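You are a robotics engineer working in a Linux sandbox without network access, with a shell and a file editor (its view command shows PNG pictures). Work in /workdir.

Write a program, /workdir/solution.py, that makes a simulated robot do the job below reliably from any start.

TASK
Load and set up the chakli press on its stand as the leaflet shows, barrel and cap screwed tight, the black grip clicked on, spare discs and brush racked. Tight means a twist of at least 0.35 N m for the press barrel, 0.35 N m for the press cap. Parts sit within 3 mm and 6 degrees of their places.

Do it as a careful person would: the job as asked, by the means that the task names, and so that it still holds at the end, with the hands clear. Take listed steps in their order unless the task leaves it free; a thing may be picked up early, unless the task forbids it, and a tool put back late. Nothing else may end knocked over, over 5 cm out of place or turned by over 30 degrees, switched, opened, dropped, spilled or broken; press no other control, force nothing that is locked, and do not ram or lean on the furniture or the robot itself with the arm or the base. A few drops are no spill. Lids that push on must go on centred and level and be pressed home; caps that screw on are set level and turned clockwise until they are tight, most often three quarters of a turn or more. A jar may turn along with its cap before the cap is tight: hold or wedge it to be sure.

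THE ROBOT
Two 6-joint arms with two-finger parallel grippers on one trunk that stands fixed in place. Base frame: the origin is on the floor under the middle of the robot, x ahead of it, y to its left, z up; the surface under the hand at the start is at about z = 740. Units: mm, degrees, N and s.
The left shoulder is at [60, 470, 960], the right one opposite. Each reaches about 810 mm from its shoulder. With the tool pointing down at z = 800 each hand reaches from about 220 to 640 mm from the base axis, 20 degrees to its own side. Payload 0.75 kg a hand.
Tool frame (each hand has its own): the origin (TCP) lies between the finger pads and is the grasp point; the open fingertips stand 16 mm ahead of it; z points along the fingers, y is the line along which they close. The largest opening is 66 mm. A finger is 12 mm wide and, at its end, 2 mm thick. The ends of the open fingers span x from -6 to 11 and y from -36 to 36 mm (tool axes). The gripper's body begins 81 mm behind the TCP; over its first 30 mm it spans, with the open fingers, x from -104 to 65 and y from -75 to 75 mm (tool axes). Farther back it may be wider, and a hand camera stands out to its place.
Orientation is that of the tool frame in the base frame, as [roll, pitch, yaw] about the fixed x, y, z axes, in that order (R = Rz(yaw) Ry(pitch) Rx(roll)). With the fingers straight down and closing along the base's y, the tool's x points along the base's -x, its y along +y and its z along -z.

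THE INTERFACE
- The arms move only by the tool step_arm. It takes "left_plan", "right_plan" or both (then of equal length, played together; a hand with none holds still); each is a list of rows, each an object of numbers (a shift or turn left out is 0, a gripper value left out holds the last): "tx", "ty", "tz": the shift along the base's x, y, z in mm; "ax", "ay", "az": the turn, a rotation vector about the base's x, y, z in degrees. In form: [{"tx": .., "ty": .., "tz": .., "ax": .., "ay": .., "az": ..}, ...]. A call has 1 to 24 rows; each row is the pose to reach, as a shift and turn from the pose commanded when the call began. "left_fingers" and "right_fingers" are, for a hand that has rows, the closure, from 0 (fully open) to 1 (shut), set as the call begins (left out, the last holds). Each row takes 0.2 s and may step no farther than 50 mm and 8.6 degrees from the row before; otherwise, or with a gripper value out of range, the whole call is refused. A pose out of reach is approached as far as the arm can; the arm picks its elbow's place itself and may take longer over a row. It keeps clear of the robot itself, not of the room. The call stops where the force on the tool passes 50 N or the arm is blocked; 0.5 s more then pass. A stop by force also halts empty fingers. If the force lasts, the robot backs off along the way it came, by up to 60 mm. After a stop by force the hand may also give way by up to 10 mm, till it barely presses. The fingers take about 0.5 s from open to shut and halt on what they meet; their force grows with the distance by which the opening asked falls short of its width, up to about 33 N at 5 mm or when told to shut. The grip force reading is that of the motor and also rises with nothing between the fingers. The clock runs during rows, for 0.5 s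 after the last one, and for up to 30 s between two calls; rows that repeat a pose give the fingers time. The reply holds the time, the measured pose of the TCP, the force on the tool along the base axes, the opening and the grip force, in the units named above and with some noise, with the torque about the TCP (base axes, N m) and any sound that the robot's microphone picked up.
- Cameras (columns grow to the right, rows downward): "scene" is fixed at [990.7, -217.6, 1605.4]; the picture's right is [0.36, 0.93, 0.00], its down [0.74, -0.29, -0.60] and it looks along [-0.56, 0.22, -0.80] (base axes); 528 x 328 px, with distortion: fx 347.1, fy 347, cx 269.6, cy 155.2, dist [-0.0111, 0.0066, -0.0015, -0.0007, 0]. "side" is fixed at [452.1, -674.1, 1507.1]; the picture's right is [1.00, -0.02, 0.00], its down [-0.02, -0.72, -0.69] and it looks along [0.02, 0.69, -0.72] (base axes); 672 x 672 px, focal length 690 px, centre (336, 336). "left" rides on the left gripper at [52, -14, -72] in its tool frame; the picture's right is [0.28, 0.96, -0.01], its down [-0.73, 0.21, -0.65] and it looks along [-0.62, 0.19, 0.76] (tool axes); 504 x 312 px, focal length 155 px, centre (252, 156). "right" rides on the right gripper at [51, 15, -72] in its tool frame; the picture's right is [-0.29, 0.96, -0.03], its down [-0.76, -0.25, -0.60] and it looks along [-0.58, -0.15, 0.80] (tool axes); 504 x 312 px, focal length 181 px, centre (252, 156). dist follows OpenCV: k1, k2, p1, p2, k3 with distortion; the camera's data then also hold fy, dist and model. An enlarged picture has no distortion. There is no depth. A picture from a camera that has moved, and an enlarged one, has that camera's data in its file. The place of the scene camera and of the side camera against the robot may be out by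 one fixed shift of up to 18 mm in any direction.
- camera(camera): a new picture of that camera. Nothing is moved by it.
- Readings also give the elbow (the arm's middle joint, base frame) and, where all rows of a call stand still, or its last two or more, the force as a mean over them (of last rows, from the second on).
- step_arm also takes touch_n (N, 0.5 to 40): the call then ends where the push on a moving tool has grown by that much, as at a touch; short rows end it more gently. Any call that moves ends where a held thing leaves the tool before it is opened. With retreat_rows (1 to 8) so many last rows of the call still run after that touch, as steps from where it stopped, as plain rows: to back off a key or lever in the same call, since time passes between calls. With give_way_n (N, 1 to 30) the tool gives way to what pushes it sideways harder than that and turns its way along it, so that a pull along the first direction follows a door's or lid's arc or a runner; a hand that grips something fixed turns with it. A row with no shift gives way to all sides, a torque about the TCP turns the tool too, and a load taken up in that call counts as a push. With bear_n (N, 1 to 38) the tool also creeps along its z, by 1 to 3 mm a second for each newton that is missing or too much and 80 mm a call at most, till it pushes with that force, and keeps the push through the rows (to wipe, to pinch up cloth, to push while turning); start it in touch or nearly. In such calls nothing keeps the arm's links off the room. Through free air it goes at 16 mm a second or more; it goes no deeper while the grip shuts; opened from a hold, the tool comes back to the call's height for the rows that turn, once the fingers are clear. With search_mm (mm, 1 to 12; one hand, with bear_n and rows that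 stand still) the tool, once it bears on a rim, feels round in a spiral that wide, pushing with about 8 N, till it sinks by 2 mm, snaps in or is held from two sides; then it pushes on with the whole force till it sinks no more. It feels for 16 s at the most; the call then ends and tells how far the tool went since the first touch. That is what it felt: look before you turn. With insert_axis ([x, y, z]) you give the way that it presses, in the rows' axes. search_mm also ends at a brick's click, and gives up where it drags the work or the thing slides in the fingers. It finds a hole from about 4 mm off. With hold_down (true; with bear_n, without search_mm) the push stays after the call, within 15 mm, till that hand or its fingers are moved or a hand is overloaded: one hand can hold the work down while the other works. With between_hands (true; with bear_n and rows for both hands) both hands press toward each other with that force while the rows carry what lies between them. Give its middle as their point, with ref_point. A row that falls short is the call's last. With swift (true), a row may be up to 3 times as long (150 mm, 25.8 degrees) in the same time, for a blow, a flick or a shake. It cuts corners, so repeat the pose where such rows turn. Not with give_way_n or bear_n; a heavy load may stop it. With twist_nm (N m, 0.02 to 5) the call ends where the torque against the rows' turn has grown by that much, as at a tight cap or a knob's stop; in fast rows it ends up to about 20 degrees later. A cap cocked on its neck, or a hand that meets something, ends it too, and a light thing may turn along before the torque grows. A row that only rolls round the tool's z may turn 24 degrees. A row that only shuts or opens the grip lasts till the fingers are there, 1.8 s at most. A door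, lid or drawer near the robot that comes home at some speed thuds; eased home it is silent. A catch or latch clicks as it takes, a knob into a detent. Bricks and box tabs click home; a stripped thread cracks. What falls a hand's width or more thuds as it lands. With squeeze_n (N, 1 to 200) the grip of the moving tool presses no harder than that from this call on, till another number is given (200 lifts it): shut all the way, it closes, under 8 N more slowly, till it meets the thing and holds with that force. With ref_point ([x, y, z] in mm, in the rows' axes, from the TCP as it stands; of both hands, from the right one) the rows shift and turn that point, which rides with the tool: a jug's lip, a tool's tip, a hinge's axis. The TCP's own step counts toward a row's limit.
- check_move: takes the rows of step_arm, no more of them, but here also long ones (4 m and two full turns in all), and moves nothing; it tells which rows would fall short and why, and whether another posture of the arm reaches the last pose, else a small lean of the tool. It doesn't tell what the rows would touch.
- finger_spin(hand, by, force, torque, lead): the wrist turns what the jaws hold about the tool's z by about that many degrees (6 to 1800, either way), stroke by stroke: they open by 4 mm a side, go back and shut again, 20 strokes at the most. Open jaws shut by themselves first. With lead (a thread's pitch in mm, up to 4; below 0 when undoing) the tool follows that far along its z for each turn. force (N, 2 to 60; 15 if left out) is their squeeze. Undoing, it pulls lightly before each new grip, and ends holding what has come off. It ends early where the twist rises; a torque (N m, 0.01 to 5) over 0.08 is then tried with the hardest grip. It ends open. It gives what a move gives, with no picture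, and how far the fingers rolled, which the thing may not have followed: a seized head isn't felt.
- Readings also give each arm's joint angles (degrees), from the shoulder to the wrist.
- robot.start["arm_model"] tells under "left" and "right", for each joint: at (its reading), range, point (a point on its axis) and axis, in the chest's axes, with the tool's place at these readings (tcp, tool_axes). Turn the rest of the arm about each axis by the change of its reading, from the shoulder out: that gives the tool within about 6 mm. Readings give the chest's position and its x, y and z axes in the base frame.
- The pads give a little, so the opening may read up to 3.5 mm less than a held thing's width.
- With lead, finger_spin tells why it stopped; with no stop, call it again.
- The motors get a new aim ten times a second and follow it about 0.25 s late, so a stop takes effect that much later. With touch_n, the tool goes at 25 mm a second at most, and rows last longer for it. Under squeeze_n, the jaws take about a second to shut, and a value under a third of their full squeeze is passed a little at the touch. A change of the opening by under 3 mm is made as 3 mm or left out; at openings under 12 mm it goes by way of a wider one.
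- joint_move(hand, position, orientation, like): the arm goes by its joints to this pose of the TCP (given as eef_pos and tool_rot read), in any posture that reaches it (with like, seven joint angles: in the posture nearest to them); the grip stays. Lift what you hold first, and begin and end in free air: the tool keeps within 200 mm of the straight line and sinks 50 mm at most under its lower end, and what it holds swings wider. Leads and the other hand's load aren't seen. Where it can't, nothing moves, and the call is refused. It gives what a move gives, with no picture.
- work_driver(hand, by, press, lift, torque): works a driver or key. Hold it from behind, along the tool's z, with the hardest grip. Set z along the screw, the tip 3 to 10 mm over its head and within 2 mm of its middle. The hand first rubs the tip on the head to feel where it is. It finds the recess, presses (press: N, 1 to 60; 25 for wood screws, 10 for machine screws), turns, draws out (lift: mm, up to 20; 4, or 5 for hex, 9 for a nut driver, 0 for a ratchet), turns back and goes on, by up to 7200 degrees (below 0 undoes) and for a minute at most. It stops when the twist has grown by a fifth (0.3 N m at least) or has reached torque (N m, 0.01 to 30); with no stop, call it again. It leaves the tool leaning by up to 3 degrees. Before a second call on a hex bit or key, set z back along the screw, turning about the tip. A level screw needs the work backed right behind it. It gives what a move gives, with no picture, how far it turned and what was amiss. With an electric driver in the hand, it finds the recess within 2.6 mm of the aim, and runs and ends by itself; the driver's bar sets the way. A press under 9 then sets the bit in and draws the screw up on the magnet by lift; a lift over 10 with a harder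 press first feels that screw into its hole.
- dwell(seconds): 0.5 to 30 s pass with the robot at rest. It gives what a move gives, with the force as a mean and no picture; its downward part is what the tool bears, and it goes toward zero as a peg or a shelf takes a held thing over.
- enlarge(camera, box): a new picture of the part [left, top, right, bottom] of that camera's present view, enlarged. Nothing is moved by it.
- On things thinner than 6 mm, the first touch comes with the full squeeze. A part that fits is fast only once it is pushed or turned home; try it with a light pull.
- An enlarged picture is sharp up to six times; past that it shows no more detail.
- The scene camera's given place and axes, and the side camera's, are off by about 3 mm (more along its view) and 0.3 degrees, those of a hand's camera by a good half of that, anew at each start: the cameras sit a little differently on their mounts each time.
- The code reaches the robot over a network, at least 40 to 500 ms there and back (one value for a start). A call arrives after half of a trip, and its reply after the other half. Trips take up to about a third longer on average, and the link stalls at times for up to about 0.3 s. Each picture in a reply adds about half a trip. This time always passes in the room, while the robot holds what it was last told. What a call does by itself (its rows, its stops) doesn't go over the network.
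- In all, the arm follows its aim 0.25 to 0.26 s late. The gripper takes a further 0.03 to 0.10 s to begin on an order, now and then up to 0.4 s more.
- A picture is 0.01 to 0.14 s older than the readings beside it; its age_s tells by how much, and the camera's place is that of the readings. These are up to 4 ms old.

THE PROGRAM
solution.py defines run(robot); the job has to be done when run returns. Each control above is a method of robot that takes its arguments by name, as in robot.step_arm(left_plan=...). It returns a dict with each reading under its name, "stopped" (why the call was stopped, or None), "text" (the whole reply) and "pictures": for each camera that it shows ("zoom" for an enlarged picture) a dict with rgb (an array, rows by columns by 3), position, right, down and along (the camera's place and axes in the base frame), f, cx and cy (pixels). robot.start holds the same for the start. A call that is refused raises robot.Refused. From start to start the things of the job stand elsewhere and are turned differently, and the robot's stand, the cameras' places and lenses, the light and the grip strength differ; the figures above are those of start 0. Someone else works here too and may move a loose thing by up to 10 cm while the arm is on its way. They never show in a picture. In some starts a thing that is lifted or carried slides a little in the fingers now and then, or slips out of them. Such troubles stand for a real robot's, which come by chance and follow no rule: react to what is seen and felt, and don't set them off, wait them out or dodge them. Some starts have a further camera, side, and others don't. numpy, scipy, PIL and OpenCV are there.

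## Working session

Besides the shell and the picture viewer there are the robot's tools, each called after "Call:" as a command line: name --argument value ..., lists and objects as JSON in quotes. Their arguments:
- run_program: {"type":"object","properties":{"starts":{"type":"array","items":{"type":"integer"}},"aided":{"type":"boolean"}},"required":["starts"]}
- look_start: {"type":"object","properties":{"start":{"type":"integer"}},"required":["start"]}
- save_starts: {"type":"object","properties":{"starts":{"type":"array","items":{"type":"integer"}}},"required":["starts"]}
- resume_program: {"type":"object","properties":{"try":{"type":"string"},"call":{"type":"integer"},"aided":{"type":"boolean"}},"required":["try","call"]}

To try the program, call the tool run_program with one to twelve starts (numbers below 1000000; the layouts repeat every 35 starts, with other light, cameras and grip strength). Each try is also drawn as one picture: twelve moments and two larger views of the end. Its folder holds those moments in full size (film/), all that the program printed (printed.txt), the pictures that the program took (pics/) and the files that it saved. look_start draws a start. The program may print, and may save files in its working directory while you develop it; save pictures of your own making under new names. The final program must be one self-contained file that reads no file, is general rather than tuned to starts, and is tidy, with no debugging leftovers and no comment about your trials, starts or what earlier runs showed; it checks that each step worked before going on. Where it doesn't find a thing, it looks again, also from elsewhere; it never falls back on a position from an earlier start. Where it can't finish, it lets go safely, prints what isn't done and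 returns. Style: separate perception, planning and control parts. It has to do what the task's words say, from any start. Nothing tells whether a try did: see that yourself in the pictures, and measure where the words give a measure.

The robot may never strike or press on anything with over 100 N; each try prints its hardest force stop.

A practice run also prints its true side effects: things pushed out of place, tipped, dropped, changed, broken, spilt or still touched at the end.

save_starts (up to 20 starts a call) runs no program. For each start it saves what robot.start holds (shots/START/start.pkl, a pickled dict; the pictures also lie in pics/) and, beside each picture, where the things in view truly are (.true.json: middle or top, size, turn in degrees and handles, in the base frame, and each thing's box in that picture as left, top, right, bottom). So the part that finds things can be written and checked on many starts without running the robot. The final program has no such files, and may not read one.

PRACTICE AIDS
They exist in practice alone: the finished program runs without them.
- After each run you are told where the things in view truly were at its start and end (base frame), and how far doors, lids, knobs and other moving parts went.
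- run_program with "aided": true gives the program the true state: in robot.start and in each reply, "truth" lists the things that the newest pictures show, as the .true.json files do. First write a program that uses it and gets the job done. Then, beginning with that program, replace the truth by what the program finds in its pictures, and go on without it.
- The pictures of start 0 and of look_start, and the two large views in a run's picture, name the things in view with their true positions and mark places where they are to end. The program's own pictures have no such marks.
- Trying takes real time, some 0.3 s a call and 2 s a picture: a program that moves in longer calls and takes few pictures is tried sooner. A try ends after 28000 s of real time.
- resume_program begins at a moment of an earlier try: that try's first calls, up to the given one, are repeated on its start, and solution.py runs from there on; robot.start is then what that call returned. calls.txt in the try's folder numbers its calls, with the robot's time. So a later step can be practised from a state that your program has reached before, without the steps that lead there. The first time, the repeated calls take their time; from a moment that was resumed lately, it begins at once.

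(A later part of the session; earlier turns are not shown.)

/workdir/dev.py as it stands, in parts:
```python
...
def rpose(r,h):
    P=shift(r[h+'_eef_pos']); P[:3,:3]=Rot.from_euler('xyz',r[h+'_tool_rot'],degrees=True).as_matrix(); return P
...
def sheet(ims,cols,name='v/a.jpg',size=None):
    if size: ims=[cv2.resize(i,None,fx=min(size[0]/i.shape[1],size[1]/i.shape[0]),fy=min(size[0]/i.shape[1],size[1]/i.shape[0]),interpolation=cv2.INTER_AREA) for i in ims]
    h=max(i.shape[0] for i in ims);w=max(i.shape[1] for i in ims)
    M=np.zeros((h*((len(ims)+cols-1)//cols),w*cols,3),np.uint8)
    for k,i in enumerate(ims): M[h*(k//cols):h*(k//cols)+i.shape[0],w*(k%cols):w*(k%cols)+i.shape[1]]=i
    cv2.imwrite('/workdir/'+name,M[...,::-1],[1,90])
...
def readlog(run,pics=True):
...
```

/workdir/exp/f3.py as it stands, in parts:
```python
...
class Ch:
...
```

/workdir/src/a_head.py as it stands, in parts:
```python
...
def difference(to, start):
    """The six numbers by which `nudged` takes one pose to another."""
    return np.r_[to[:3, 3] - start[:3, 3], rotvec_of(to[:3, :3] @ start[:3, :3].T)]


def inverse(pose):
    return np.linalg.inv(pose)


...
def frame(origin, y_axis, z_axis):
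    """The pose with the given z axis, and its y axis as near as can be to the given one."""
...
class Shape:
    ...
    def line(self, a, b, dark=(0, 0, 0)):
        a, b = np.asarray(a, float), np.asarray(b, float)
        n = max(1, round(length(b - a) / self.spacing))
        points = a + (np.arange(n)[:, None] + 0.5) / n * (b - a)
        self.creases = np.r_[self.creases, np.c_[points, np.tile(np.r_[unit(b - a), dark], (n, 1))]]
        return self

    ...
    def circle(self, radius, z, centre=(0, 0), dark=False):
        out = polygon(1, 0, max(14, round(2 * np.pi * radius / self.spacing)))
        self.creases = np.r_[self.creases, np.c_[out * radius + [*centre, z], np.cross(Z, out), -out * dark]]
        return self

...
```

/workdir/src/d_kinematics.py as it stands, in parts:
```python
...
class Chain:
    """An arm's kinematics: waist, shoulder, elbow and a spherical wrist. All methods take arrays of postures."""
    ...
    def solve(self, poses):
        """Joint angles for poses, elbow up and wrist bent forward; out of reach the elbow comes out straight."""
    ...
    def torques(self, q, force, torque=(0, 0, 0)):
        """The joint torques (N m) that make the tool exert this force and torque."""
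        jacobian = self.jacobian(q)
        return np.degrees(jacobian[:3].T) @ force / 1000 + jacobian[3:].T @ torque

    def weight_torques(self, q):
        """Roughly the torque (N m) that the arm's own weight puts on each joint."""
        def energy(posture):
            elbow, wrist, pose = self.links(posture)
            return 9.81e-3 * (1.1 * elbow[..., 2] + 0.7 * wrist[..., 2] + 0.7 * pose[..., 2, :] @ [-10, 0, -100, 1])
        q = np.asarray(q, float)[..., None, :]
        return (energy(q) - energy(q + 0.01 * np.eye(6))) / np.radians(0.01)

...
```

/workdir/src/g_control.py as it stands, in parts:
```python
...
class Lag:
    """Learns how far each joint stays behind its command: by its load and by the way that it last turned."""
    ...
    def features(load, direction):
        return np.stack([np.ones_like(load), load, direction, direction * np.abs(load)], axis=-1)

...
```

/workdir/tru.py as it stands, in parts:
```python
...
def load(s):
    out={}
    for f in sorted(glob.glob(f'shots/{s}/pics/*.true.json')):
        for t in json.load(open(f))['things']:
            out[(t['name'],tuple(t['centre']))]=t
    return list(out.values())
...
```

Call:
run_program --starts '[1,2,8,10,13,15,17,19,21,22,25,32]' --aided true

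```text
start 1: the program ran to its end; ended at 388 s after 219 calls; force stops 0; side effects: none; picture: runs/009_start1/film.png
truly, at the start (base frame, mm): press stand middle [453.0, -44.0, 768.0], turned 162.0 degrees; steel press disc middle [354.0, -343.0, 780.0], turned 87.0 degrees; steel press disc middle [385.0, -344.0, 780.0], turned 87.0 degrees; steel press disc middle [416.0, -346.0, 780.0], turned 87.0 degrees; steel press disc middle [448.0, -348.0, 780.0], turned 87.0 degrees; steel press disc middle [479.0, -350.0, 780.0], turned 87.0 degrees; steel press disc middle [510.0, -352.0, 780.0], turned 87.0 degrees; six sided press ring middle [510.0, 106.0, 762.0], turned 100.0 degrees; brass star disc middle [324.0, -244.0, 768.0], turned 89.0 degrees; dough roll middle [460.0, 347.0, 787.0], turned 76.0 degrees; press plunger middle [492.0, 221.0, 803.0], turned -145.0 degrees; steel wing grip middle [355.0, 243.0, 768.0], turned -77.0 degrees; blue disc brush middle [500.0, -255.0, 801.0], turned -51.0 degrees; press barrel middle [568.0, 298.0, 785.0], turned 152.0 degrees; press cap middle [453.0, 152.0, 772.0], turned 167.0 degrees; black palm grip middle [398.0, -222.0, 771.0], turned -18.0 degrees
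truly, at the end (base frame, mm): press stand middle [453.0, -44.0, 768.0], turned 162.0 degrees; steel press disc middle [354.0, -343.0, 780.0], turned 87.0 degrees; steel press disc middle [385.0, -344.0, 780.0], turned 87.0 degrees; steel press disc middle [416.0, -346.0, 780.0], turned 87.0 degrees; steel press disc middle [448.0, -348.0, 780.0], turned 87.0 degrees; steel press disc middle [479.0, -350.0, 780.0], turned 87.0 degrees; steel press disc middle [510.0, -352.0, 780.0], turned 87.0 degrees; six sided press ring middle [510.0, 106.0, 762.0], turned 100.0 degrees; brass star disc middle [324.0, -244.0, 768.0], turned 89.0 degrees; dough roll middle [460.0, 347.0, 787.0], turned 76.0 degrees; press plunger middle [492.0, 221.0, 803.0], turned -145.0 degrees; steel wing grip middle [355.0, 243.0, 768.0], turned -77.0 degrees; blue disc brush middle [500.0, -255.0, 801.0], turned -51.0 degrees; press barrel middle [568.0, 298.0, 785.0], turned 152.0 degrees; press cap middle [453.0, 152.0, 772.0], turned 167.0 degrees; black palm grip middle [398.0, -222.0, 771.0], turned -18.0 degrees

start 2: the program ran to its end; ended at 378 s after 219 calls; force stops 0; side effects: none; picture: runs/009_start2/film.png
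truly, at the start (base frame, mm): press stand middle [503.0, 11.0, 772.0], turned -75.0 degrees; steel press disc middle [439.0, -303.0, 783.0], turned 97.0 degrees; steel press disc middle [469.0, -300.0, 783.0], turned 97.0 degrees; steel press disc middle [498.0, -296.0, 783.0], turned 97.0 degrees; steel press disc middle [527.0, -293.0, 783.0], turned 97.0 degrees; steel press disc middle [557.0, -289.0, 783.0], turned 97.0 degrees; steel press disc middle [586.0, -286.0, 783.0], turned 97.0 degrees; six sided press ring middle [534.0, 209.0, 771.0], turned 0.0 degrees; brass star disc middle [390.0, -221.0, 771.0], turned 82.0 degrees; dough roll middle [452.0, 305.0, 791.0], turned -38.0 degrees; press plunger middle [427.0, 474.0, 761.0], turned 55.0 degrees; steel wing grip middle [335.0, 267.0, 773.0], turned -95.0 degrees; blue disc brush middle [543.0, -181.0, 803.0], turned 61.0 degrees; press barrel middle [551.0, 358.0, 788.0], turned 67.0 degrees; press cap middle [420.0, 217.0, 776.0], turned 43.0 degrees; black palm grip middle [347.0, -54.0, 763.0], turned -108.0 degrees
truly, at the end (base frame, mm): press stand middle [503.0, 11.0, 772.0], turned -75.0 degrees; steel press disc middle [439.0, -303.0, 783.0], turned 97.0 degrees; steel press disc middle [469.0, -300.0, 783.0], turned 97.0 degrees; steel press disc middle [498.0, -296.0, 783.0], turned 97.0 degrees; steel press disc middle [527.0, -293.0, 783.0], turned 97.0 degrees; steel press disc middle [557.0, -289.0, 783.0], turned 97.0 degrees; steel press disc middle [586.0, -286.0, 783.0], turned 97.0 degrees; six sided press ring middle [534.0, 209.0, 771.0], turned 0.0 degrees; brass star disc middle [390.0, -221.0, 771.0], turned 82.0 degrees; dough roll middle [452.0, 305.0, 791.0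], turned -38.0 degrees; press plunger middle [427.0, 474.0, 761.0], turned 55.0 degrees; steel wing grip middle [335.0, 267.0, 773.0], turned -95.0 degrees; blue disc brush middle [543.0, -181.0, 803.0], turned 61.0 degrees; press barrel middle [551.0, 358.0, 788.0], turned 67.0 degrees; press cap middle [420.0, 217.0, 776.0], turned 43.0 degrees; black palm grip middle [347.0, -54.0, 763.0], turned -108.0 degrees

start 8: the program ran to its end; ended at 405 s after 219 calls; force stops 0; side effects: none; picture: runs/009_start8/film.png
truly, at the start (base frame, mm): press stand middle [430.0, -9.0, 760.0], turned 97.0 degrees; steel press disc middle [486.0, -306.0, 772.0], turned 97.0 degrees; steel press disc middle [517.0, -302.0, 772.0], turned 97.0 degrees; steel press disc middle [548.0, -299.0, 772.0], turned 97.0 degrees; steel press disc middle [579.0, -295.0, 772.0], turned 97.0 degrees; steel press disc middle [610.0, -291.0, 772.0], turned 97.0 degrees; steel press disc middle [640.0, -288.0, 772.0], turned 97.0 degrees; six sided press ring middle [545.0, 168.0, 757.0], turned 145.0 degrees; brass star disc middle [437.0, -213.0, 759.0], turned 95.0 degrees; dough roll middle [358.0, 338.0, 778.0], turned -106.0 degrees; press plunger middle [427.0, 146.0, 793.0], turned -111.0 degrees; steel wing grip middle [377.0, 237.0, 758.0], turned 85.0 degrees; blue disc brush middle [588.0, -190.0, 793.0], turned 14.0 degrees; press barrel middle [511.0, 281.0, 775.0], turned -171.0 degrees; press cap middle [467.0, 197.0, 762.0], turned -59.0 degrees; black palm grip middle [493.0, -195.0, 763.0], turned -41.0 degrees
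truly, at the end (base frame, mm): press stand middle [430.0, -9.0, 760.0], turned 97.0 degrees; steel press disc middle [486.0, -306.0, 772.0], turned 97.0 degrees; steel press disc middle [517.0, -302.0, 772.0], turned 97.0 degrees; steel press disc middle [548.0, -299.0, 772.0], turned 97.0 degrees; steel press disc middle [579.0, -295.0, 772.0], turned 97.0 degrees; steel press disc middle [610.0, -291.0, 772.0], turned 97.0 degrees; steel press disc middle [640.0, -288.0, 772.0], turned 97.0 degrees; six sided press ring middle [545.0, 168.0, 757.0], turned 145.0 degrees; brass star disc middle [437.0, -213.0, 759.0], turned 95.0 degrees; dough roll middle [358.0, 338.0, 778.0], turned -106.0 degrees; press plunger middle [427.0, 146.0, 793.0], turned -111.0 degrees; steel wing grip middle [377.0, 237.0, 758.0], turned 85.0 degrees; blue disc brush middle [588.0, -190.0, 793.0], turned 14.0 degrees; press barrel middle [511.0, 281.0, 775.0], turned -171.0 degrees; press cap middle [467.0, 197.0, 762.0], turned -59.0 degrees; black palm grip middle [493.0, -195.0, 763.0], turned -41.0 degrees

start 10: the program ran to its end; ended at 345 s after 219 calls; force stops 0; side effects: none; picture: runs/009_start10/film.png
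truly, at the start (base frame, mm): press stand middle [455.0, 82.0, 765.0], turned -103.0 degrees; steel press disc middle [350.0, -258.0, 776.0], turned 94.0 degrees; steel press disc middle [378.0, -256.0, 776.0], turned 94.0 degrees; steel press disc middle [407.0, -254.0, 776.0], turned 94.0 degrees; steel press disc middle [436.0, -252.0, 776.0], turned 94.0 degrees; steel press disc middle [465.0, -250.0, 776.0], turned 94.0 degrees; steel press disc middle [494.0, -249.0, 776.0], turned 94.0 degrees; six sided press ring middle [496.0, 260.0, 764.0], turned -92.0 degrees; brass star disc middle [303.0, -171.0, 764.0], turned 78.0 degrees; dough roll middle [335.0, 225.0, 783.0], turned -31.0 degrees; press plunger middle [342.0, 552.0, 755.0], turned 129.0 degrees; steel wing grip middle [308.0, 340.0, 767.0], turned 92.0 degrees; blue disc brush middle [451.0, -151.0, 795.0], turned -165.0 degrees; press barrel middle [447.0, 403.0, 781.0], turned 15.0 degrees; press cap middle [381.0, 261.0, 769.0], turned 136.0 degrees; black palm grip middle [399.0, -163.0, 768.0], turned -1.0 degrees
truly, at the end (base frame, mm): press stand middle [455.0, 82.0, 765.0], turned -103.0 degrees; steel press disc middle [350.0, -258.0, 776.0], turned 94.0 degrees; steel press disc middle [378.0, -256.0, 776.0], turned 94.0 degrees; steel press disc middle [407.0, -254.0, 776.0], turned 94.0 degrees; steel press disc middle [436.0, -252.0, 776.0], turned 94.0 degrees; steel press disc middle [465.0, -250.0, 776.0], turned 94.0 degrees; steel press disc middle [494.0, -249.0, 776.0], turned 94.0 degrees; six sided press ring middle [496.0, 260.0, 764.0], turned -92.0 degrees; brass star disc middle [303.0, -171.0, 764.0], turned 78.0 degrees; dough roll middle [335.0, 225.0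, 783.0], turned -31.0 degrees; press plunger middle [342.0, 552.0, 755.0], turned 129.0 degrees; steel wing grip middle [308.0, 340.0, 767.0], turned 92.0 degrees; blue disc brush middle [451.0, -151.0, 795.0], turned -165.0 degrees; press barrel middle [447.0, 403.0, 781.0], turned 15.0 degrees; press cap middle [381.0, 261.0, 769.0], turned 136.0 degrees; black palm grip middle [399.0, -163.0, 768.0], turned -1.0 degrees

start 13: the program ran to its end; ended at 375 s after 219 calls; force stops 0; side effects: none; picture: runs/009_start13/film.png
truly, at the start (base frame, mm): press stand middle [421.0, -86.0, 755.0], turned -7.0 degrees; steel press disc middle [320.0, -444.0, 766.0], turned 86.0 degrees; steel press disc middle [368.0, -440.0, 766.0], turned 92.0 degrees; steel press disc middle [397.0, -439.0, 766.0], turned 92.0 degrees; steel press disc middle [426.0, -439.0, 766.0], turned 92.0 degrees; steel press disc middle [455.0, -438.0, 766.0], turned 92.0 degrees; steel press disc middle [484.0, -437.0, 766.0], turned 92.0 degrees; six sided press ring middle [516.0, 109.0, 754.0], turned -130.0 degrees; brass star disc middle [297.0, -347.0, 754.0], turned 119.0 degrees; dough roll middle [326.0, 71.0, 773.0], turned -159.0 degrees; press plunger middle [349.0, 310.0, 788.0], turned -141.0 degrees; steel wing grip middle [317.0, 200.0, 756.0], turned 92.0 degrees; blue disc brush middle [446.0, -344.0, 785.0], turned -29.0 degrees; press barrel middle [512.0, 190.0, 771.0], turned -26.0 degrees; press cap middle [418.0, 111.0, 759.0], turned 21.0 degrees; black palm grip middle [374.0, -340.0, 757.0], turned -88.0 degrees
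truly, at the end (base frame, mm): press stand middle [421.0, -86.0, 755.0], turned -7.0 degrees; steel press disc middle [320.0, -444.0, 766.0], turned 86.0 degrees; steel press disc middle [368.0, -440.0, 766.0], turned 92.0 degrees; steel press disc middle [397.0, -439.0, 766.0], turned 92.0 degrees; steel press disc middle [426.0, -439.0, 766.0], turned 92.0 degrees; steel press disc middle [455.0, -438.0, 766.0], turned 92.0 degrees; steel press disc middle [484.0, -437.0, 766.0], turned 92.0 degrees; six sided press ring middle [516.0, 109.0, 754.0], turned -130.0 degrees; brass star disc middle [297.0, -347.0, 754.0], turned 119.0 degrees; dough roll middle [326.0, 71.0, 773.0], turned -159.0 degrees; press plunger middle [349.0, 310.0, 788.0], turned -141.0 degrees; steel wing grip middle [317.0, 200.0, 756.0], turned 92.0 degrees; blue disc brush middle [446.0, -344.0, 785.0], turned -29.0 degrees; press barrel middle [512.0, 190.0, 771.0], turned -26.0 degrees; press cap middle [418.0, 111.0, 759.0], turned 21.0 degrees; black palm grip middle [374.0, -340.0, 757.0], turned -88.0 degrees

start 15: the program ran to its end; ended at 384 s after 219 calls; force stops 0; side effects: none; picture: runs/009_start15/film.png
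truly, at the start (base frame, mm): press stand middle [555.0, -115.0, 756.0], turned -1.0 degrees; steel press disc middle [427.0, -414.0, 767.0], turned 97.0 degrees; steel press disc middle [476.0, -394.0, 768.0], turned 98.0 degrees; steel press disc middle [506.0, -390.0, 768.0], turned 98.0 degrees; steel press disc middle [537.0, -386.0, 768.0], turned 98.0 degrees; steel press disc middle [568.0, -381.0, 768.0], turned 98.0 degrees; steel press disc middle [618.0, -360.0, 767.0], turned 103.0 degrees; six sided press ring middle [583.0, 154.0, 754.0], turned -3.0 degrees; brass star disc middle [394.0, -311.0, 755.0], turned 107.0 degrees; dough roll middle [382.0, 312.0, 774.0], turned 62.0 degrees; press plunger middle [650.0, 292.0, 777.0], turned 3.0 degrees; steel wing grip middle [379.0, 199.0, 756.0], turned 114.0 degrees; blue disc brush middle [570.0, -284.0, 788.0], turned -69.0 degrees; press barrel middle [574.0, 311.0, 772.0], turned 94.0 degrees; press cap middle [568.0, 18.0, 746.0], turned -82.0 degrees; black palm grip middle [471.0, -303.0, 758.0], turned 108.0 degrees
truly, at the end (base frame, mm): press stand middle [555.0, -115.0, 756.0], turned -1.0 degrees; steel press disc middle [427.0, -414.0, 767.0], turned 97.0 degrees; steel press disc middle [476.0, -394.0, 768.0], turned 98.0 degrees; steel press disc middle [506.0, -390.0, 768.0], turned 98.0 degrees; steel press disc middle [537.0, -386.0, 768.0], turned 98.0 degrees; steel press disc middle [568.0, -381.0, 768.0], turned 98.0 degrees; steel press disc middle [618.0, -360.0, 767.0], turned 103.0 degrees; six sided press ring middle [583.0, 154.0, 754.0], turned -3.0 degrees; brass star disc middle [394.0, -311.0, 755.0], turned 107.0 degrees; dough roll middle [382.0, 312.0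, 774.0], turned 62.0 degrees; press plunger middle [650.0, 292.0, 777.0], turned 3.0 degrees; steel wing grip middle [379.0, 199.0, 756.0], turned 114.0 degrees; blue disc brush middle [570.0, -284.0, 788.0], turned -69.0 degrees; press barrel middle [574.0, 311.0, 772.0], turned 94.0 degrees; press cap middle [568.0, 18.0, 746.0], turned -82.0 degrees; black palm grip middle [471.0, -303.0, 758.0], turned 108.0 degrees

start 17: the program ran to its end; ended at 384 s after 219 calls; force stops 0; side effects: none; picture: runs/009_start17/film.png
truly, at the start (base frame, mm): press stand middle [448.0, -31.0, 766.0], turned 104.0 degrees; steel press disc middle [412.0, -315.0, 778.0], turned 87.0 degrees; steel press disc middle [442.0, -317.0, 778.0], turned 87.0 degrees; steel press disc middle [472.0, -318.0, 778.0], turned 87.0 degrees; steel press disc middle [502.0, -320.0, 778.0], turned 87.0 degrees; steel press disc middle [531.0, -321.0, 778.0], turned 87.0 degrees; steel press disc middle [561.0, -322.0, 778.0], turned 87.0 degrees; six sided press ring middle [534.0, 193.0, 765.0], turned 89.0 degrees; brass star disc middle [381.0, -225.0, 766.0], turned 116.0 degrees; dough roll middle [632.0, 345.0, 761.0], turned 94.0 degrees; press plunger middle [436.0, 320.0, 800.0], turned 110.0 degrees; steel wing grip middle [334.0, 224.0, 768.0], turned 85.0 degrees; blue disc brush middle [541.0, -243.0, 798.0], turned -96.0 degrees; press barrel middle [504.0, 329.0, 781.0], turned 119.0 degrees; press cap middle [450.0, 151.0, 770.0], turned 45.0 degrees; black palm grip middle [453.0, -210.0, 769.0], turned 25.0 degrees
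truly, at the end (base frame, mm): press stand middle [448.0, -31.0, 766.0], turned 104.0 degrees; steel press disc middle [412.0, -315.0, 778.0], turned 87.0 degrees; steel press disc middle [442.0, -317.0, 778.0], turned 87.0 degrees; steel press disc middle [472.0, -318.0, 778.0], turned 87.0 degrees; steel press disc middle [502.0, -320.0, 778.0], turned 87.0 degrees; steel press disc middle [531.0, -321.0, 778.0], turned 87.0 degrees; steel press disc middle [561.0, -322.0, 778.0], turned 87.0 degrees; six sided press ring middle [534.0, 193.0, 765.0], turned 89.0 degrees; brass star disc middle [381.0, -225.0, 766.0], turned 116.0 degrees; dough roll middle [632.0, 345.0, 761.0], turned 94.0 degrees; press plunger middle [436.0, 320.0, 800.0], turned 110.0 degrees; steel wing grip middle [334.0, 224.0, 768.0], turned 85.0 degrees; blue disc brush middle [541.0, -243.0, 798.0], turned -96.0 degrees; press barrel middle [504.0, 329.0, 781.0], turned 119.0 degrees; press cap middle [450.0, 151.0, 770.0], turned 45.0 degrees; black palm grip middle [453.0, -210.0, 769.0], turned 25.0 degrees

start 19: the program ran to its end; ended at 350 s after 219 calls; force stops 0; side effects: none; picture: runs/009_start19/film.png
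truly, at the start (base frame, mm): press stand middle [455.0, -23.0, 770.0], turned 4.0 degrees; steel press disc middle [400.0, -317.0, 782.0], turned 98.0 degrees; steel press disc middle [431.0, -313.0, 782.0], turned 98.0 degrees; steel press disc middle [462.0, -309.0, 782.0], turned 98.0 degrees; steel press disc middle [493.0, -304.0, 782.0], turned 98.0 degrees; steel press disc middle [524.0, -300.0, 782.0], turned 98.0 degrees; steel press disc middle [555.0, -296.0, 782.0], turned 98.0 degrees; six sided press ring middle [490.0, 113.0, 756.0], turned 175.0 degrees; brass star disc middle [345.0, -231.0, 770.0], turned -100.0 degrees; dough roll middle [370.0, 396.0, 788.0], turned 147.0 degrees; press plunger middle [402.0, 318.0, 804.0], turned -28.0 degrees; steel wing grip middle [329.0, 280.0, 769.0], turned -101.0 degrees; blue disc brush middle [526.0, -202.0, 803.0], turned -155.0 degrees; press barrel middle [511.0, 308.0, 786.0], turned 18.0 degrees; press cap middle [443.0, 194.0, 773.0], turned 47.0 degrees; black palm grip middle [423.0, -228.0, 773.0], turned 33.0 degrees
truly, at the end (base frame, mm): press stand middle [455.0, -23.0, 770.0], turned 4.0 degrees; steel press disc middle [400.0, -317.0, 782.0], turned 98.0 degrees; steel press disc middle [431.0, -313.0, 782.0], turned 98.0 degrees; steel press disc middle [462.0, -309.0, 782.0], turned 98.0 degrees; steel press disc middle [493.0, -304.0, 782.0], turned 98.0 degrees; steel press disc middle [524.0, -300.0, 782.0], turned 98.0 degrees; steel press disc middle [555.0, -296.0, 782.0], turned 98.0 degrees; six sided press ring middle [490.0, 113.0, 756.0], turned 175.0 degrees; brass star disc middle [345.0, -231.0, 770.0], turned -100.0 degrees; dough roll middle [370.0, 396.0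, 788.0], turned 147.0 degrees; press plunger middle [402.0, 318.0, 804.0], turned -28.0 degrees; steel wing grip middle [329.0, 280.0, 769.0], turned -101.0 degrees; blue disc brush middle [526.0, -202.0, 803.0], turned -155.0 degrees; press barrel middle [511.0, 308.0, 786.0], turned 18.0 degrees; press cap middle [443.0, 194.0, 773.0], turned 47.0 degrees; black palm grip middle [423.0, -228.0, 773.0], turned 33.0 degrees

start 21: the program ran to its end; ended at 371 s after 219 calls; force stops 0; side effects: none; picture: runs/009_start21/film.png
truly, at the start (base frame, mm): press stand middle [498.0, 115.0, 769.0], turned -102.0 degrees; steel press disc middle [398.0, -228.0, 780.0], turned 87.0 degrees; steel press disc middle [455.0, -215.0, 780.0], turned 99.0 degrees; steel press disc middle [484.0, -210.0, 780.0], turned 99.0 degrees; steel press disc middle [512.0, -206.0, 780.0], turned 99.0 degrees; steel press disc middle [541.0, -201.0, 780.0], turned 99.0 degrees; steel press disc middle [589.0, -180.0, 780.0], turned 103.0 degrees; six sided press ring middle [519.0, 302.0, 768.0], turned 57.0 degrees; brass star disc middle [370.0, -139.0, 768.0], turned -100.0 degrees; dough roll middle [415.0, 362.0, 788.0], turned -160.0 degrees; press plunger middle [474.0, 410.0, 802.0], turned -87.0 degrees; steel wing grip middle [320.0, 366.0, 771.0], turned 89.0 degrees; blue disc brush middle [540.0, -91.0, 800.0], turned 133.0 degrees; press barrel middle [560.0, 404.0, 785.0], turned 109.0 degrees; press cap middle [416.0, 297.0, 773.0], turned 159.0 degrees; black palm grip middle [448.0, -135.0, 772.0], turned -59.0 degrees
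truly, at the end (base frame, mm): press stand middle [498.0, 115.0, 769.0], turned -102.0 degrees; steel press disc middle [398.0, -228.0, 780.0], turned 87.0 degrees; steel press disc middle [455.0, -215.0, 780.0], turned 99.0 degrees; steel press disc middle [484.0, -210.0, 780.0], turned 99.0 degrees; steel press disc middle [512.0, -206.0, 780.0], turned 99.0 degrees; steel press disc middle [541.0, -201.0, 780.0], turned 99.0 degrees; steel press disc middle [589.0, -180.0, 780.0], turned 103.0 degrees; six sided press ring middle [519.0, 302.0, 768.0], turned 57.0 degrees; brass star disc middle [370.0, -139.0, 768.0], turned -100.0 degrees; dough roll middle [415.0, 362.0, 788.0], turned -160.0 degrees; press plunger middle [474.0, 410.0, 802.0], turned -87.0 degrees; steel wing grip middle [320.0, 366.0, 771.0], turned 89.0 degrees; blue disc brush middle [540.0, -91.0, 800.0], turned 133.0 degrees; press barrel middle [560.0, 404.0, 785.0], turned 109.0 degrees; press cap middle [416.0, 297.0, 773.0], turned 159.0 degrees; black palm grip middle [448.0, -135.0, 772.0], turned -59.0 degrees

start 22: the program ran to its end; ended at 407 s after 219 calls; force stops 0; side effects: none; picture: runs/009_start22/film.png
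truly, at the start (base frame, mm): press stand middle [412.0, -26.0, 756.0], turned -44.0 degrees; steel press disc middle [417.0, -340.0, 767.0], turned 95.0 degrees; steel press disc middle [465.0, -350.0, 767.0], turned 94.0 degrees; steel press disc middle [493.0, -348.0, 767.0], turned 94.0 degrees; steel press disc middle [522.0, -346.0, 767.0], turned 94.0 degrees; steel press disc middle [550.0, -344.0, 767.0], turned 94.0 degrees; steel press disc middle [597.0, -333.0, 767.0], turned 96.0 degrees; six sided press ring middle [537.0, 141.0, 754.0], turned -149.0 degrees; brass star disc middle [395.0, -265.0, 755.0], turned 118.0 degrees; dough roll middle [478.0, 412.0, 751.0], turned 176.0 degrees; press plunger middle [434.0, 249.0, 787.0], turned -81.0 degrees; steel wing grip middle [355.0, 235.0, 756.0], turned 87.0 degrees; blue disc brush middle [570.0, -243.0, 786.0], turned -149.0 degrees; press barrel middle [590.0, 370.0, 766.0], turned 41.0 degrees; press cap middle [462.0, 171.0, 759.0], turned 76.0 degrees; black palm grip middle [465.0, -271.0, 758.0], turned -55.0 degrees
truly, at the end (base frame, mm): press stand middle [412.0, -26.0, 756.0], turned -44.0 degrees; steel press disc middle [417.0, -340.0, 767.0], turned 95.0 degrees; steel press disc middle [465.0, -350.0, 767.0], turned 94.0 degrees; steel press disc middle [493.0, -348.0, 767.0], turned 94.0 degrees; steel press disc middle [522.0, -346.0, 767.0], turned 94.0 degrees; steel press disc middle [550.0, -344.0, 767.0], turned 94.0 degrees; steel press disc middle [597.0, -333.0, 767.0], turned 96.0 degrees; six sided press ring middle [537.0, 141.0, 754.0], turned -149.0 degrees; brass star disc middle [395.0, -265.0, 755.0], turned 118.0 degrees; dough roll middle [478.0,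 412.0, 751.0], turned 176.0 degrees; press plunger middle [434.0, 249.0, 787.0], turned -81.0 degrees; steel wing grip middle [355.0, 235.0, 756.0], turned 87.0 degrees; blue disc brush middle [570.0, -243.0, 786.0], turned -149.0 degrees; press barrel middle [590.0, 370.0, 766.0], turned 41.0 degrees; press cap middle [462.0, 171.0, 759.0], turned 76.0 degrees; black palm grip middle [465.0, -271.0, 758.0], turned -55.0 degrees

start 25: the program ran to its end; ended at 369 s after 219 calls; force stops 0; side effects: none; picture: runs/009_start25/film.png
truly, at the start (base frame, mm): press stand middle [559.0, -128.0, 756.0], turned -92.0 degrees; steel press disc middle [436.0, -409.0, 767.0], turned 81.0 degrees; steel press disc middle [466.0, -414.0, 767.0], turned 81.0 degrees; steel press disc middle [496.0, -419.0, 767.0], turned 81.0 degrees; steel press disc middle [526.0, -424.0, 767.0], turned 81.0 degrees; steel press disc middle [556.0, -429.0, 767.0], turned 81.0 degrees; steel press disc middle [586.0, -434.0, 767.0], turned 81.0 degrees; six sided press ring middle [608.0, 156.0, 754.0], turned 104.0 degrees; brass star disc middle [414.0, -305.0, 755.0], turned 67.0 degrees; dough roll middle [499.0, 172.0, 774.0], turned 97.0 degrees; press plunger middle [431.0, 280.0, 789.0], turned -68.0 degrees; steel wing grip middle [412.0, 163.0, 756.0], turned 111.0 degrees; blue disc brush middle [582.0, -362.0, 788.0], turned -90.0 degrees; press barrel middle [598.0, 280.0, 772.0], turned 14.0 degrees; press cap middle [524.0, 113.0, 759.0], turned -68.0 degrees; black palm grip middle [392.0, -148.0, 746.0], turned 146.0 degrees
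truly, at the end (base frame, mm): press stand middle [559.0, -128.0, 756.0], turned -92.0 degrees; steel press disc middle [436.0, -409.0, 767.0], turned 81.0 degrees; steel press disc middle [466.0, -414.0, 767.0], turned 81.0 degrees; steel press disc middle [496.0, -419.0, 767.0], turned 81.0 degrees; steel press disc middle [526.0, -424.0, 767.0], turned 81.0 degrees; steel press disc middle [556.0, -429.0, 767.0], turned 81.0 degrees; steel press disc middle [586.0, -434.0, 767.0], turned 81.0 degrees; six sided press ring middle [608.0, 156.0, 754.0], turned 104.0 degrees; brass star disc middle [414.0, -305.0, 755.0], turned 67.0 degrees; dough roll middle [499.0, 172.0, 774.0], turned 97.0 degrees; press plunger middle [431.0, 280.0, 789.0], turned -68.0 degrees; steel wing grip middle [412.0, 163.0, 756.0], turned 111.0 degrees; blue disc brush middle [582.0, -362.0, 788.0], turned -90.0 degrees; press barrel middle [598.0, 280.0, 772.0], turned 14.0 degrees; press cap middle [524.0, 113.0, 759.0], turned -68.0 degrees; black palm grip middle [392.0, -148.0, 746.0], turned 146.0 degrees

start 32: the program ran to its end; ended at 383 s after 219 calls; force stops 0; side effects: none; picture: runs/009_start32/film.png
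truly, at the start (base frame, mm): press stand middle [455.0, 1.0, 760.0], turned -97.0 degrees; steel press disc middle [319.0, -315.0, 772.0], turned 79.0 degrees; steel press disc middle [373.0, -326.0, 772.0], turned 87.0 degrees; steel press disc middle [405.0, -327.0, 772.0], turned 87.0 degrees; steel press disc middle [437.0, -329.0, 772.0], turned 87.0 degrees; steel press disc middle [468.0, -330.0, 772.0], turned 87.0 degrees; steel press disc middle [500.0, -332.0, 772.0], turned 87.0 degrees; six sided press ring middle [539.0, 158.0, 757.0], turned -15.0 degrees; brass star disc middle [301.0, -221.0, 759.0], turned -90.0 degrees; dough roll middle [418.0, 318.0, 778.0], turned 36.0 degrees; press plunger middle [432.0, 382.0, 794.0], turned 146.0 degrees; steel wing grip middle [335.0, 271.0, 755.0], turned 56.0 degrees; blue disc brush middle [478.0, -214.0, 794.0], turned 144.0 degrees; press barrel middle [517.0, 341.0, 776.0], turned 7.0 degrees; press cap middle [414.0, 199.0, 762.0], turned 98.0 degrees; black palm grip middle [412.0, -214.0, 763.0], turned -67.0 degrees
truly, at the end (base frame, mm): press stand middle [455.0, 1.0, 760.0], turned -97.0 degrees; steel press disc middle [319.0, -315.0, 772.0], turned 79.0 degrees; steel press disc middle [373.0, -326.0, 772.0], turned 87.0 degrees; steel press disc middle [405.0, -327.0, 772.0], turned 87.0 degrees; steel press disc middle [437.0, -329.0, 772.0], turned 87.0 degrees; steel press disc middle [468.0, -330.0, 772.0], turned 87.0 degrees; steel press disc middle [500.0, -332.0, 772.0], turned 87.0 degrees; six sided press ring middle [539.0, 158.0, 757.0], turned -15.0 degrees; brass star disc middle [301.0, -221.0, 759.0], turned -90.0 degrees; dough roll middle [418.0, 318.0, 778.0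], turned 36.0 degrees; press plunger middle [432.0, 382.0, 794.0], turned 146.0 degrees; steel wing grip middle [335.0, 271.0, 755.0], turned 56.0 degrees; blue disc brush middle [478.0, -214.0, 794.0], turned 144.0 degrees; press barrel middle [517.0, 341.0, 776.0], turned 7.0 degrees; press cap middle [414.0, 199.0, 762.0], turned 98.0 degrees; black palm grip middle [412.0, -214.0, 763.0], turned -67.0 degrees
```

```bash
cd /workdir
tail -1 runs/009_start1/log.txt; cat runs/009*/log.txt | grep -c -E "STOP|REFUS"; cat > /tmp/m.py <<'E'
import sys; sys.path.insert(0,'/workdir')
from dev import *
import re,collections
D=collections.defaultdict(list)
for f in glob.glob('runs/009*/log.txt'):
    k=0
    for l in open(f):
        m=re.match(r'\[.*?\] (\w+ ?-?\d*) \[(.*)\]',l)
        if m:
            key=m[1]
            if key=='again': key+=str(k%3); k+=1
            D[key].append(np.array(m[2].split(),float))
for k,v in D.items():
    v=np.array(v); print(k,'lat pct50/90',np.percentile(np.hypot(v[:,0],v[:,1]),[50,90]),'z',v[:,2].mean().round(2),v[:,2].std().round(2),'rot',v[:,3:].std(0))
ALL=[];KK=[];dev=[]
for run in sorted(glob.glob('runs/009*')):
    for n,k,r in readlog(run,False):
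        if n=='start':
            C={h:Chain(r['arm_model'][h],r[h+'_eef_pos']) for h in('left','right')}; st=r
        if n!='note' and 'left_eef_pos' in r: last=r
        if n=='enlarge':
            h=k['camera'];f=lambda p:frame(p['position'],p['down'],p['along']); dev.append(difference(inverse(rpose(last,h))@f(r['pictures']['zoom']),inverse(rpose(st,h))@f(st['pictures'][h])))
        if n=='note' and k=='lag':
            h,q,d,lag,goal,dq,sp,ok=r
            ALL.append((run+h,q,d,lag,goal,dq,sp,ok,C[h].weight_torques(q),C[h].torques(q,last[h+'_ft_force'],last[h+'_ft_torque'])))
pickle.dump(ALL,open('/tmp/lag.pkl','wb'))
print('pic dev',np.std(dev,0),np.abs(dev).max(0),'unknown',np.mean([not a[7] for a in ALL]))
for key in sorted({a[0] for a in ALL})[:8]:
    A=[a for a in ALL if a[0]==key]; lag=np.array([a[3] for a in A]); tq=np.array([a[9] for a in A]); ld=np.array([a[8] for a in A])
    print(key[-8:],np.array([np.linalg.lstsq(np.c_[lag[:,j],ld[:,j],np.ones(len(A))],tq[:,j],rcond=None)[0][0] for j in range(6)]),np.array([np.corrcoef(lag[:,j],tq[:,j])[0,1] for j in range(6)]))
for j in range(6):
    T=[];R=[];R2=[]
    for key in sorted({a[0] for a in ALL}):
        A=[a for a in ALL if a[0]==key and a[5][j]*a[2][j]>.08 and a[7]]
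        F=np.array([Lag.features(a[8],a[2])[j] for a in A]); y=np.array([a[3][j] for a in A]); t=np.linalg.solve(F.T@F+1e-3*np.eye(4),F.T@y); T.append(t); R+=list(y-F@t); R2+=[a[6] for a in A]
    R=np.array(R);R2=np.array(R2);print(j,np.mean(T,0).round(3).tolist(),np.std(T,0),'res',R[R2>100].std().round(3),R[R2<100].std().round(3))
E
python /tmp/m.py
```

```text
[219 388s cpu2] END mem 104
0
err 25 lat pct50/90 [0.97 1.71] z 0.82 1.62 rot [0.16 0.27 0.17]
err 10 lat pct50/90 [0.72 1.38] z 0.42 1.39 rot [0.15 0.27 0.17]
err 3 lat pct50/90 [0.6 1.4] z 0.34 1.26 rot [0.14 0.26 0.16]
err 0 lat pct50/90 [0.67 1.72] z 0.12 1.53 rot [0.15 0.28 0.17]
err -8 lat pct50/90 [0.7  1.44] z 0.42 1.29 rot [0.15 0.26 0.19]
again0 lat pct50/90 [0.73 1.49] z -0.21 1.4 rot [0.14 0.22 0.19]
again1 lat pct50/90 [0.68 1.58] z -0.14 1.28 rot [0.13 0.21 0.15]
again2 lat pct50/90 [0.68 1.54] z -0.13 1.02 rot [0.14 0.19 0.15]
peck -4 lat pct50/90 [0.84 2.  ] z -0.67 1.6 rot [0.16 0.3  0.16]
peck -8 lat pct50/90 [0.85 1.97] z 0.47 1.38 rot [0.16 0.29 0.17]
up lat pct50/90 [1.1  2.24] z -1.56 1.73 rot [0.2  0.28 0.15]
pic dev [0.23 0.22 0.2  0.06 0.06 0.04] [0.77 0.71 0.69 0.25 0.27 0.1 ] unknown 0.14909638554216867
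rt10left [-0.32 -0.87 -2.36  0.08  0.25 -0.05] [-0.21 -0.51 -0.58  0.05  0.05 -0.33]
t10right [-0.22 -0.85 -2.79 -0.1   0.62 -0.  ] [-0.1  -0.57 -0.75 -0.11  0.13 -0.03]
rt13left [-0.45 -1.13 -2.27  0.02 -0.3  -0.04] [-0.25 -0.68 -0.62  0.03 -0.06 -0.32]
t13right [-0.61 -0.9  -3.52  0.09  0.91  0.01] [-0.29 -0.58 -0.77  0.03  0.26  0.06]
rt15left [-0.53 -1.04 -2.13 -0.2  -0.42 -0.04] [-0.24 -0.65 -0.55 -0.18 -0.11 -0.35]
t15right [-0.29 -0.99 -2.58  0.02  0.05 -0.01] [-0.15 -0.61 -0.65  0.04  0.02 -0.08]
rt17left [-0.51 -0.98 -2.09 -0.08  0.08 -0.02] [-0.25 -0.59 -0.61 -0.05  0.01 -0.15]
t17right [-0.63 -0.88 -1.01  0.05 -1.06 -0.05] [-0.35 -0.63 -0.28  0.13 -0.24 -0.39]
0 [-0.001, -0.0, 0.118, 0.0] [0.03 0.   0.03 0.  ] res 0.109 0.086
1 [-0.06, -0.127, 0.256, 0.059] [0.13 0.02 0.15 0.02] res 0.193 0.13
2 [-0.847, 0.084, 1.302, -0.265] [3.43 0.82 3.3  0.79] res 0.334 0.234
3 [-0.008, -0.885, 0.009, -0.634] [0.03 0.8  0.04 0.77] res 0.095 0.105
4 [0.01, -0.508, 0.059, 0.165] [0.14 0.62 0.13 0.81] res 0.241 0.238
5 [-0.014, 2.575, 0.077, -0.634] [0.06 3.73 0.05 2.57] res 0.189 0.184
```

```bash
cd /workdir && python -c "import matplotlib" ; cat exp/e3.py | head -40; cat >> dev.py <<'E'
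def plot(series,title='',size=(480,330),lines=False,xl=None,yl=None):
    im=np.full((size[1],size[0],3),255,np.uint8); A=np.vstack([np.c_[x,y] for x,y in series]); lo,hi=A.min(0),A.max(0)
    if xl: lo[0],hi[0]=xl
    if yl: lo[1],hi[1]=yl
    f=lambda p:(np.array([30,size[1]-18])+(np.array(p)-lo)/(hi-lo+1e-9)*[size[0]-40,-size[1]+30]).astype(int)
    for a in (0,1):
        r=(hi[a]-lo[a])/5+1e-9; st=10**np.floor(np.log10(r)); st*=5 if r/st>5 else 2 if r/st>2 else 1
        for t in np.arange(np.ceil(lo[a]/st),hi[a]/st)*st:
            p,q=lo.copy(),hi.copy(); p[a]=q[a]=t; cv2.line(im,f(p),f(q),(220,220,220) if abs(t)>1e-9 else (120,120,120)); cv2.putText(im,f'{t:.3g}',f(p)+([-8,13] if a==0 else [-29,3]),0,.33,(0,0,0))
    for (x,y),c in zip(series,itertools.cycle([(220,0,0),(0,0,220),(0,160,0),(200,120,0),(160,0,160),(0,160,160)])):
        P=f(np.c_[x,y])
        for p in P: cv2.circle(im,p,1,c,-1)
        if lines: cv2.polylines(im,[P.astype(np.int32)],False,c)
    cv2.putText(im,title,(40,14),0,.45,(0,0,0)); return im
E
cat > /tmp/m.py <<'E'
import sys; sys.path.insert(0,'/workdir')
from dev import *
ALL=pickle.load(open('/tmp/lag.pkl','rb')); ims=[]
for j in range(6):
    S_=[]
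    for key in sorted({a[0] for a in ALL})[:12]:
        A=[a for a in ALL if a[0]==key and a[6]<30 and a[7]]
        g=np.array([a[8][j]*[0,-.13,-.14,0,0,0][j] for a in A])
        S_.append((np.array([a[3][j]+a[5][j] for a in A])-g,np.array([a[3][j] for a in A])-g))
    ims.append(plot(S_,f'q{j+1}'))
sheet(ims,3,'v/a.png')
E
python /tmp/m.py
```

```text
K=[0,1,3,4,5,6]
def run(robot):
    b=B(robot); ch={h:Ch(robot.start,h) for h in SH}
    def P4(p,R):
        T=shift(p);T[:3,:3]=R;return T
    for tag,poses in enumerate(({'left':([400,50,900],ori(-50)),'right':([380,-380,900],ori(10))},{'left':([380,380,920],ori(-10,20)),'right':([420,-20,860],ori(50,20))})):
        q={}
        for h in SH:
            p,R=poses[h]
            r=b.call('joint_move',hand=h,position=p,orientation=list(Rot.from_matrix(R).as_euler('xyz',degrees=True)))
            print(r['clock'],round(r['real'],1),r[h+'_eef_pos'],r['text'].split('\n')[-1][:100])
            q[h]=ch[h].q(r,h)
            for i in range(5):
                T,J,_,_=ch[h].fk(q[h],True); q[h]=q[h]+np.linalg.solve(J,difference(P4(p,R),T))
        def step(d,n=1,hold=2):
            k={}
            for h in SH:
                T0=ch[h].fk(q[h]); rows=[dict(zip(['tx','ty','tz','ax','ay','az'],map(float,difference(ch[h].fk(q[h]+d*(i+1)/n),T0)))) for i in range(n)]
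                k[h+'_plan']=rows+rows[-1:]*hold; q[h]=q[h]+d
            r=b.call('step_arm',**k); r['q']=dict(q); r['tag']=tag
        u=np.array([1,-1,1.5,2,2,2.])
        step(0*u)
        step(2*u,4)
        for i in range(10): step(-.2*u)
        for i in range(10): step(.2*u)
        for i in range(4): step(.03*u)
        r=b.call('dwell',seconds=5); r['q']=dict(q); r['tag']=tag
        r=b.call('dwell',seconds=5); r['q']=dict(q); r['tag']=tag
        for n,hold in ((1,0),(1,2),(3,0),(8,0)):
            step(-1.5*u,n,hold); step(1.5*u,n,hold)
    b.save()Traceback (most recent call last):
  File "<string>", line 1, in <module>
    import matplotlib
ModuleNotFoundError: No module named 'matplotlib'
```

View /workdir/v/a.png

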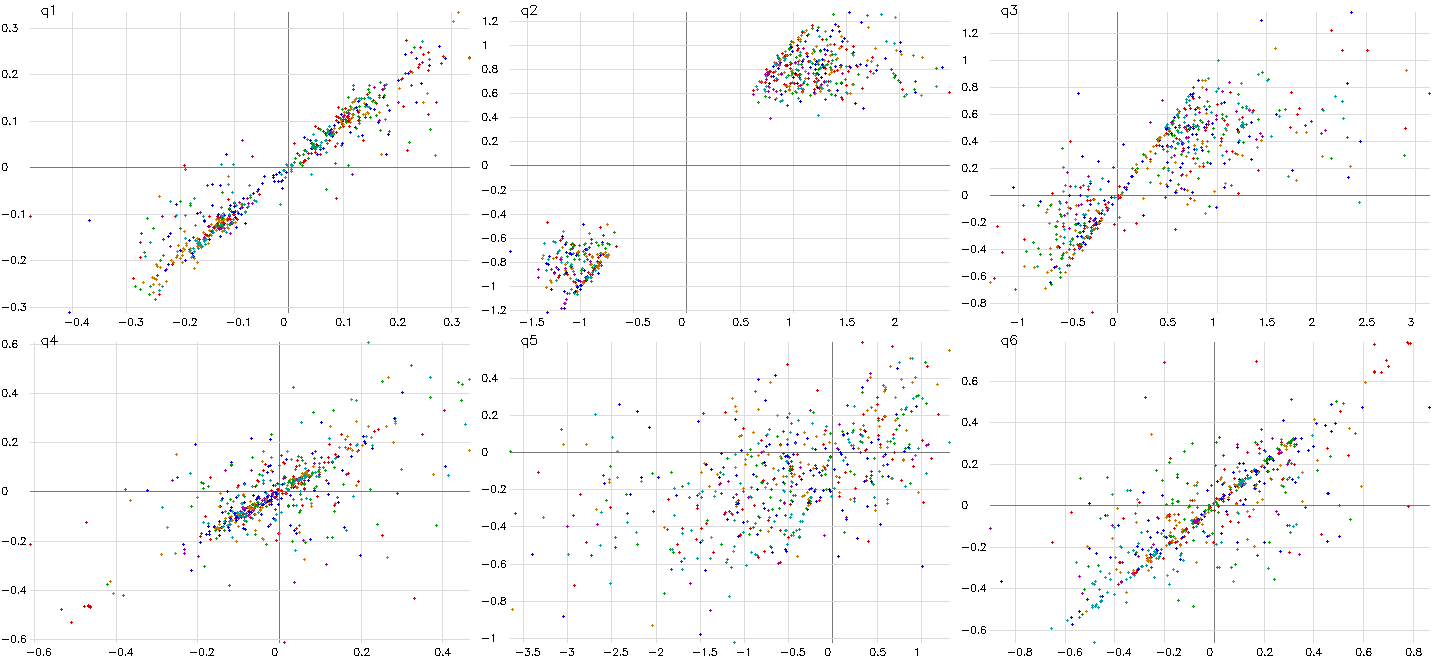

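```bash
cd /workdir && cat > /tmp/m.py <<'E'
import sys; sys.path.insert(0,'/workdir'); sys.path.insert(0,'/workdir/exp')
from f3 import *
ims=[]
L=pickle.load(open('runs/007_start4/log.pkl','rb'))
for h,tag in(('left',0),('right',1)):
    ch=Ch(L[0][2],h); R=[r for n,k,r in L if r.get('tag')==tag]
    c=np.array([r['q'][h] for r in R]); q=np.array([ch.q(r,h) for r in R]); n=np.arange(len(R))
    ims+=[plot([(n,c[:,j]-c[0,j]),(n,q[:,j]-c[0,j]),(n,c[:,j]-q[:,j])],f'{h} q{j+1}',(500,260),True) for j in range(6)]
sheet(ims,3,'v/a.png')
print(R[3]['text'])
E
python /tmp/m.py
```

```text
clock: 69.2
left_eef_pos: [347.2, 373.0, 906.4]
left_tool_rot: [-177.0, 14.1, 174.4]
left_ft_force: [0.0, -0.7, 0.1]
left_mean force: [0.35, -0.48, -0.22]
left_ft_torque: [0.01, 0.14, 0.06]
left_finger_gap: 66.0
left_grasp_force: 0.0
left_joint angles: [18.9, -10.5, 0.0, 134.1, -0.4, 42.1, 13.1]
left_elbow: [64.0, 469.1, 1266.2]
right_eef_pos: [382.3, -27.6, 840.1]
right_tool_rot: [176.2, 13.1, -134.0]
right_ft_force: [-1.8, -2.5, -2.2]
right_mean force: [-1.63, -1.23, -2.2]
right_ft_torque: [-0.07, 0.14, -0.01]
right_finger_gap: 66.0
right_grasp_force: 0.0
right_joint angles: [53.1, 37.4, 0.0, 77.8, 2.7, 51.4, 5.2]
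right_elbow: [198.1, -285.8, 1162.1]
left joints allow a turn about the tool's z of: [180.0, -160.0]
right joints allow a turn about the tool's z of: [170.0, -180.0]
chest position: [-0.0, 0.0, 960.1]
chest axes: [[1.0, 0.0, 0.0], [0.0, 1.0, 0.0], [0.0, 0.0, 1.0]]
```

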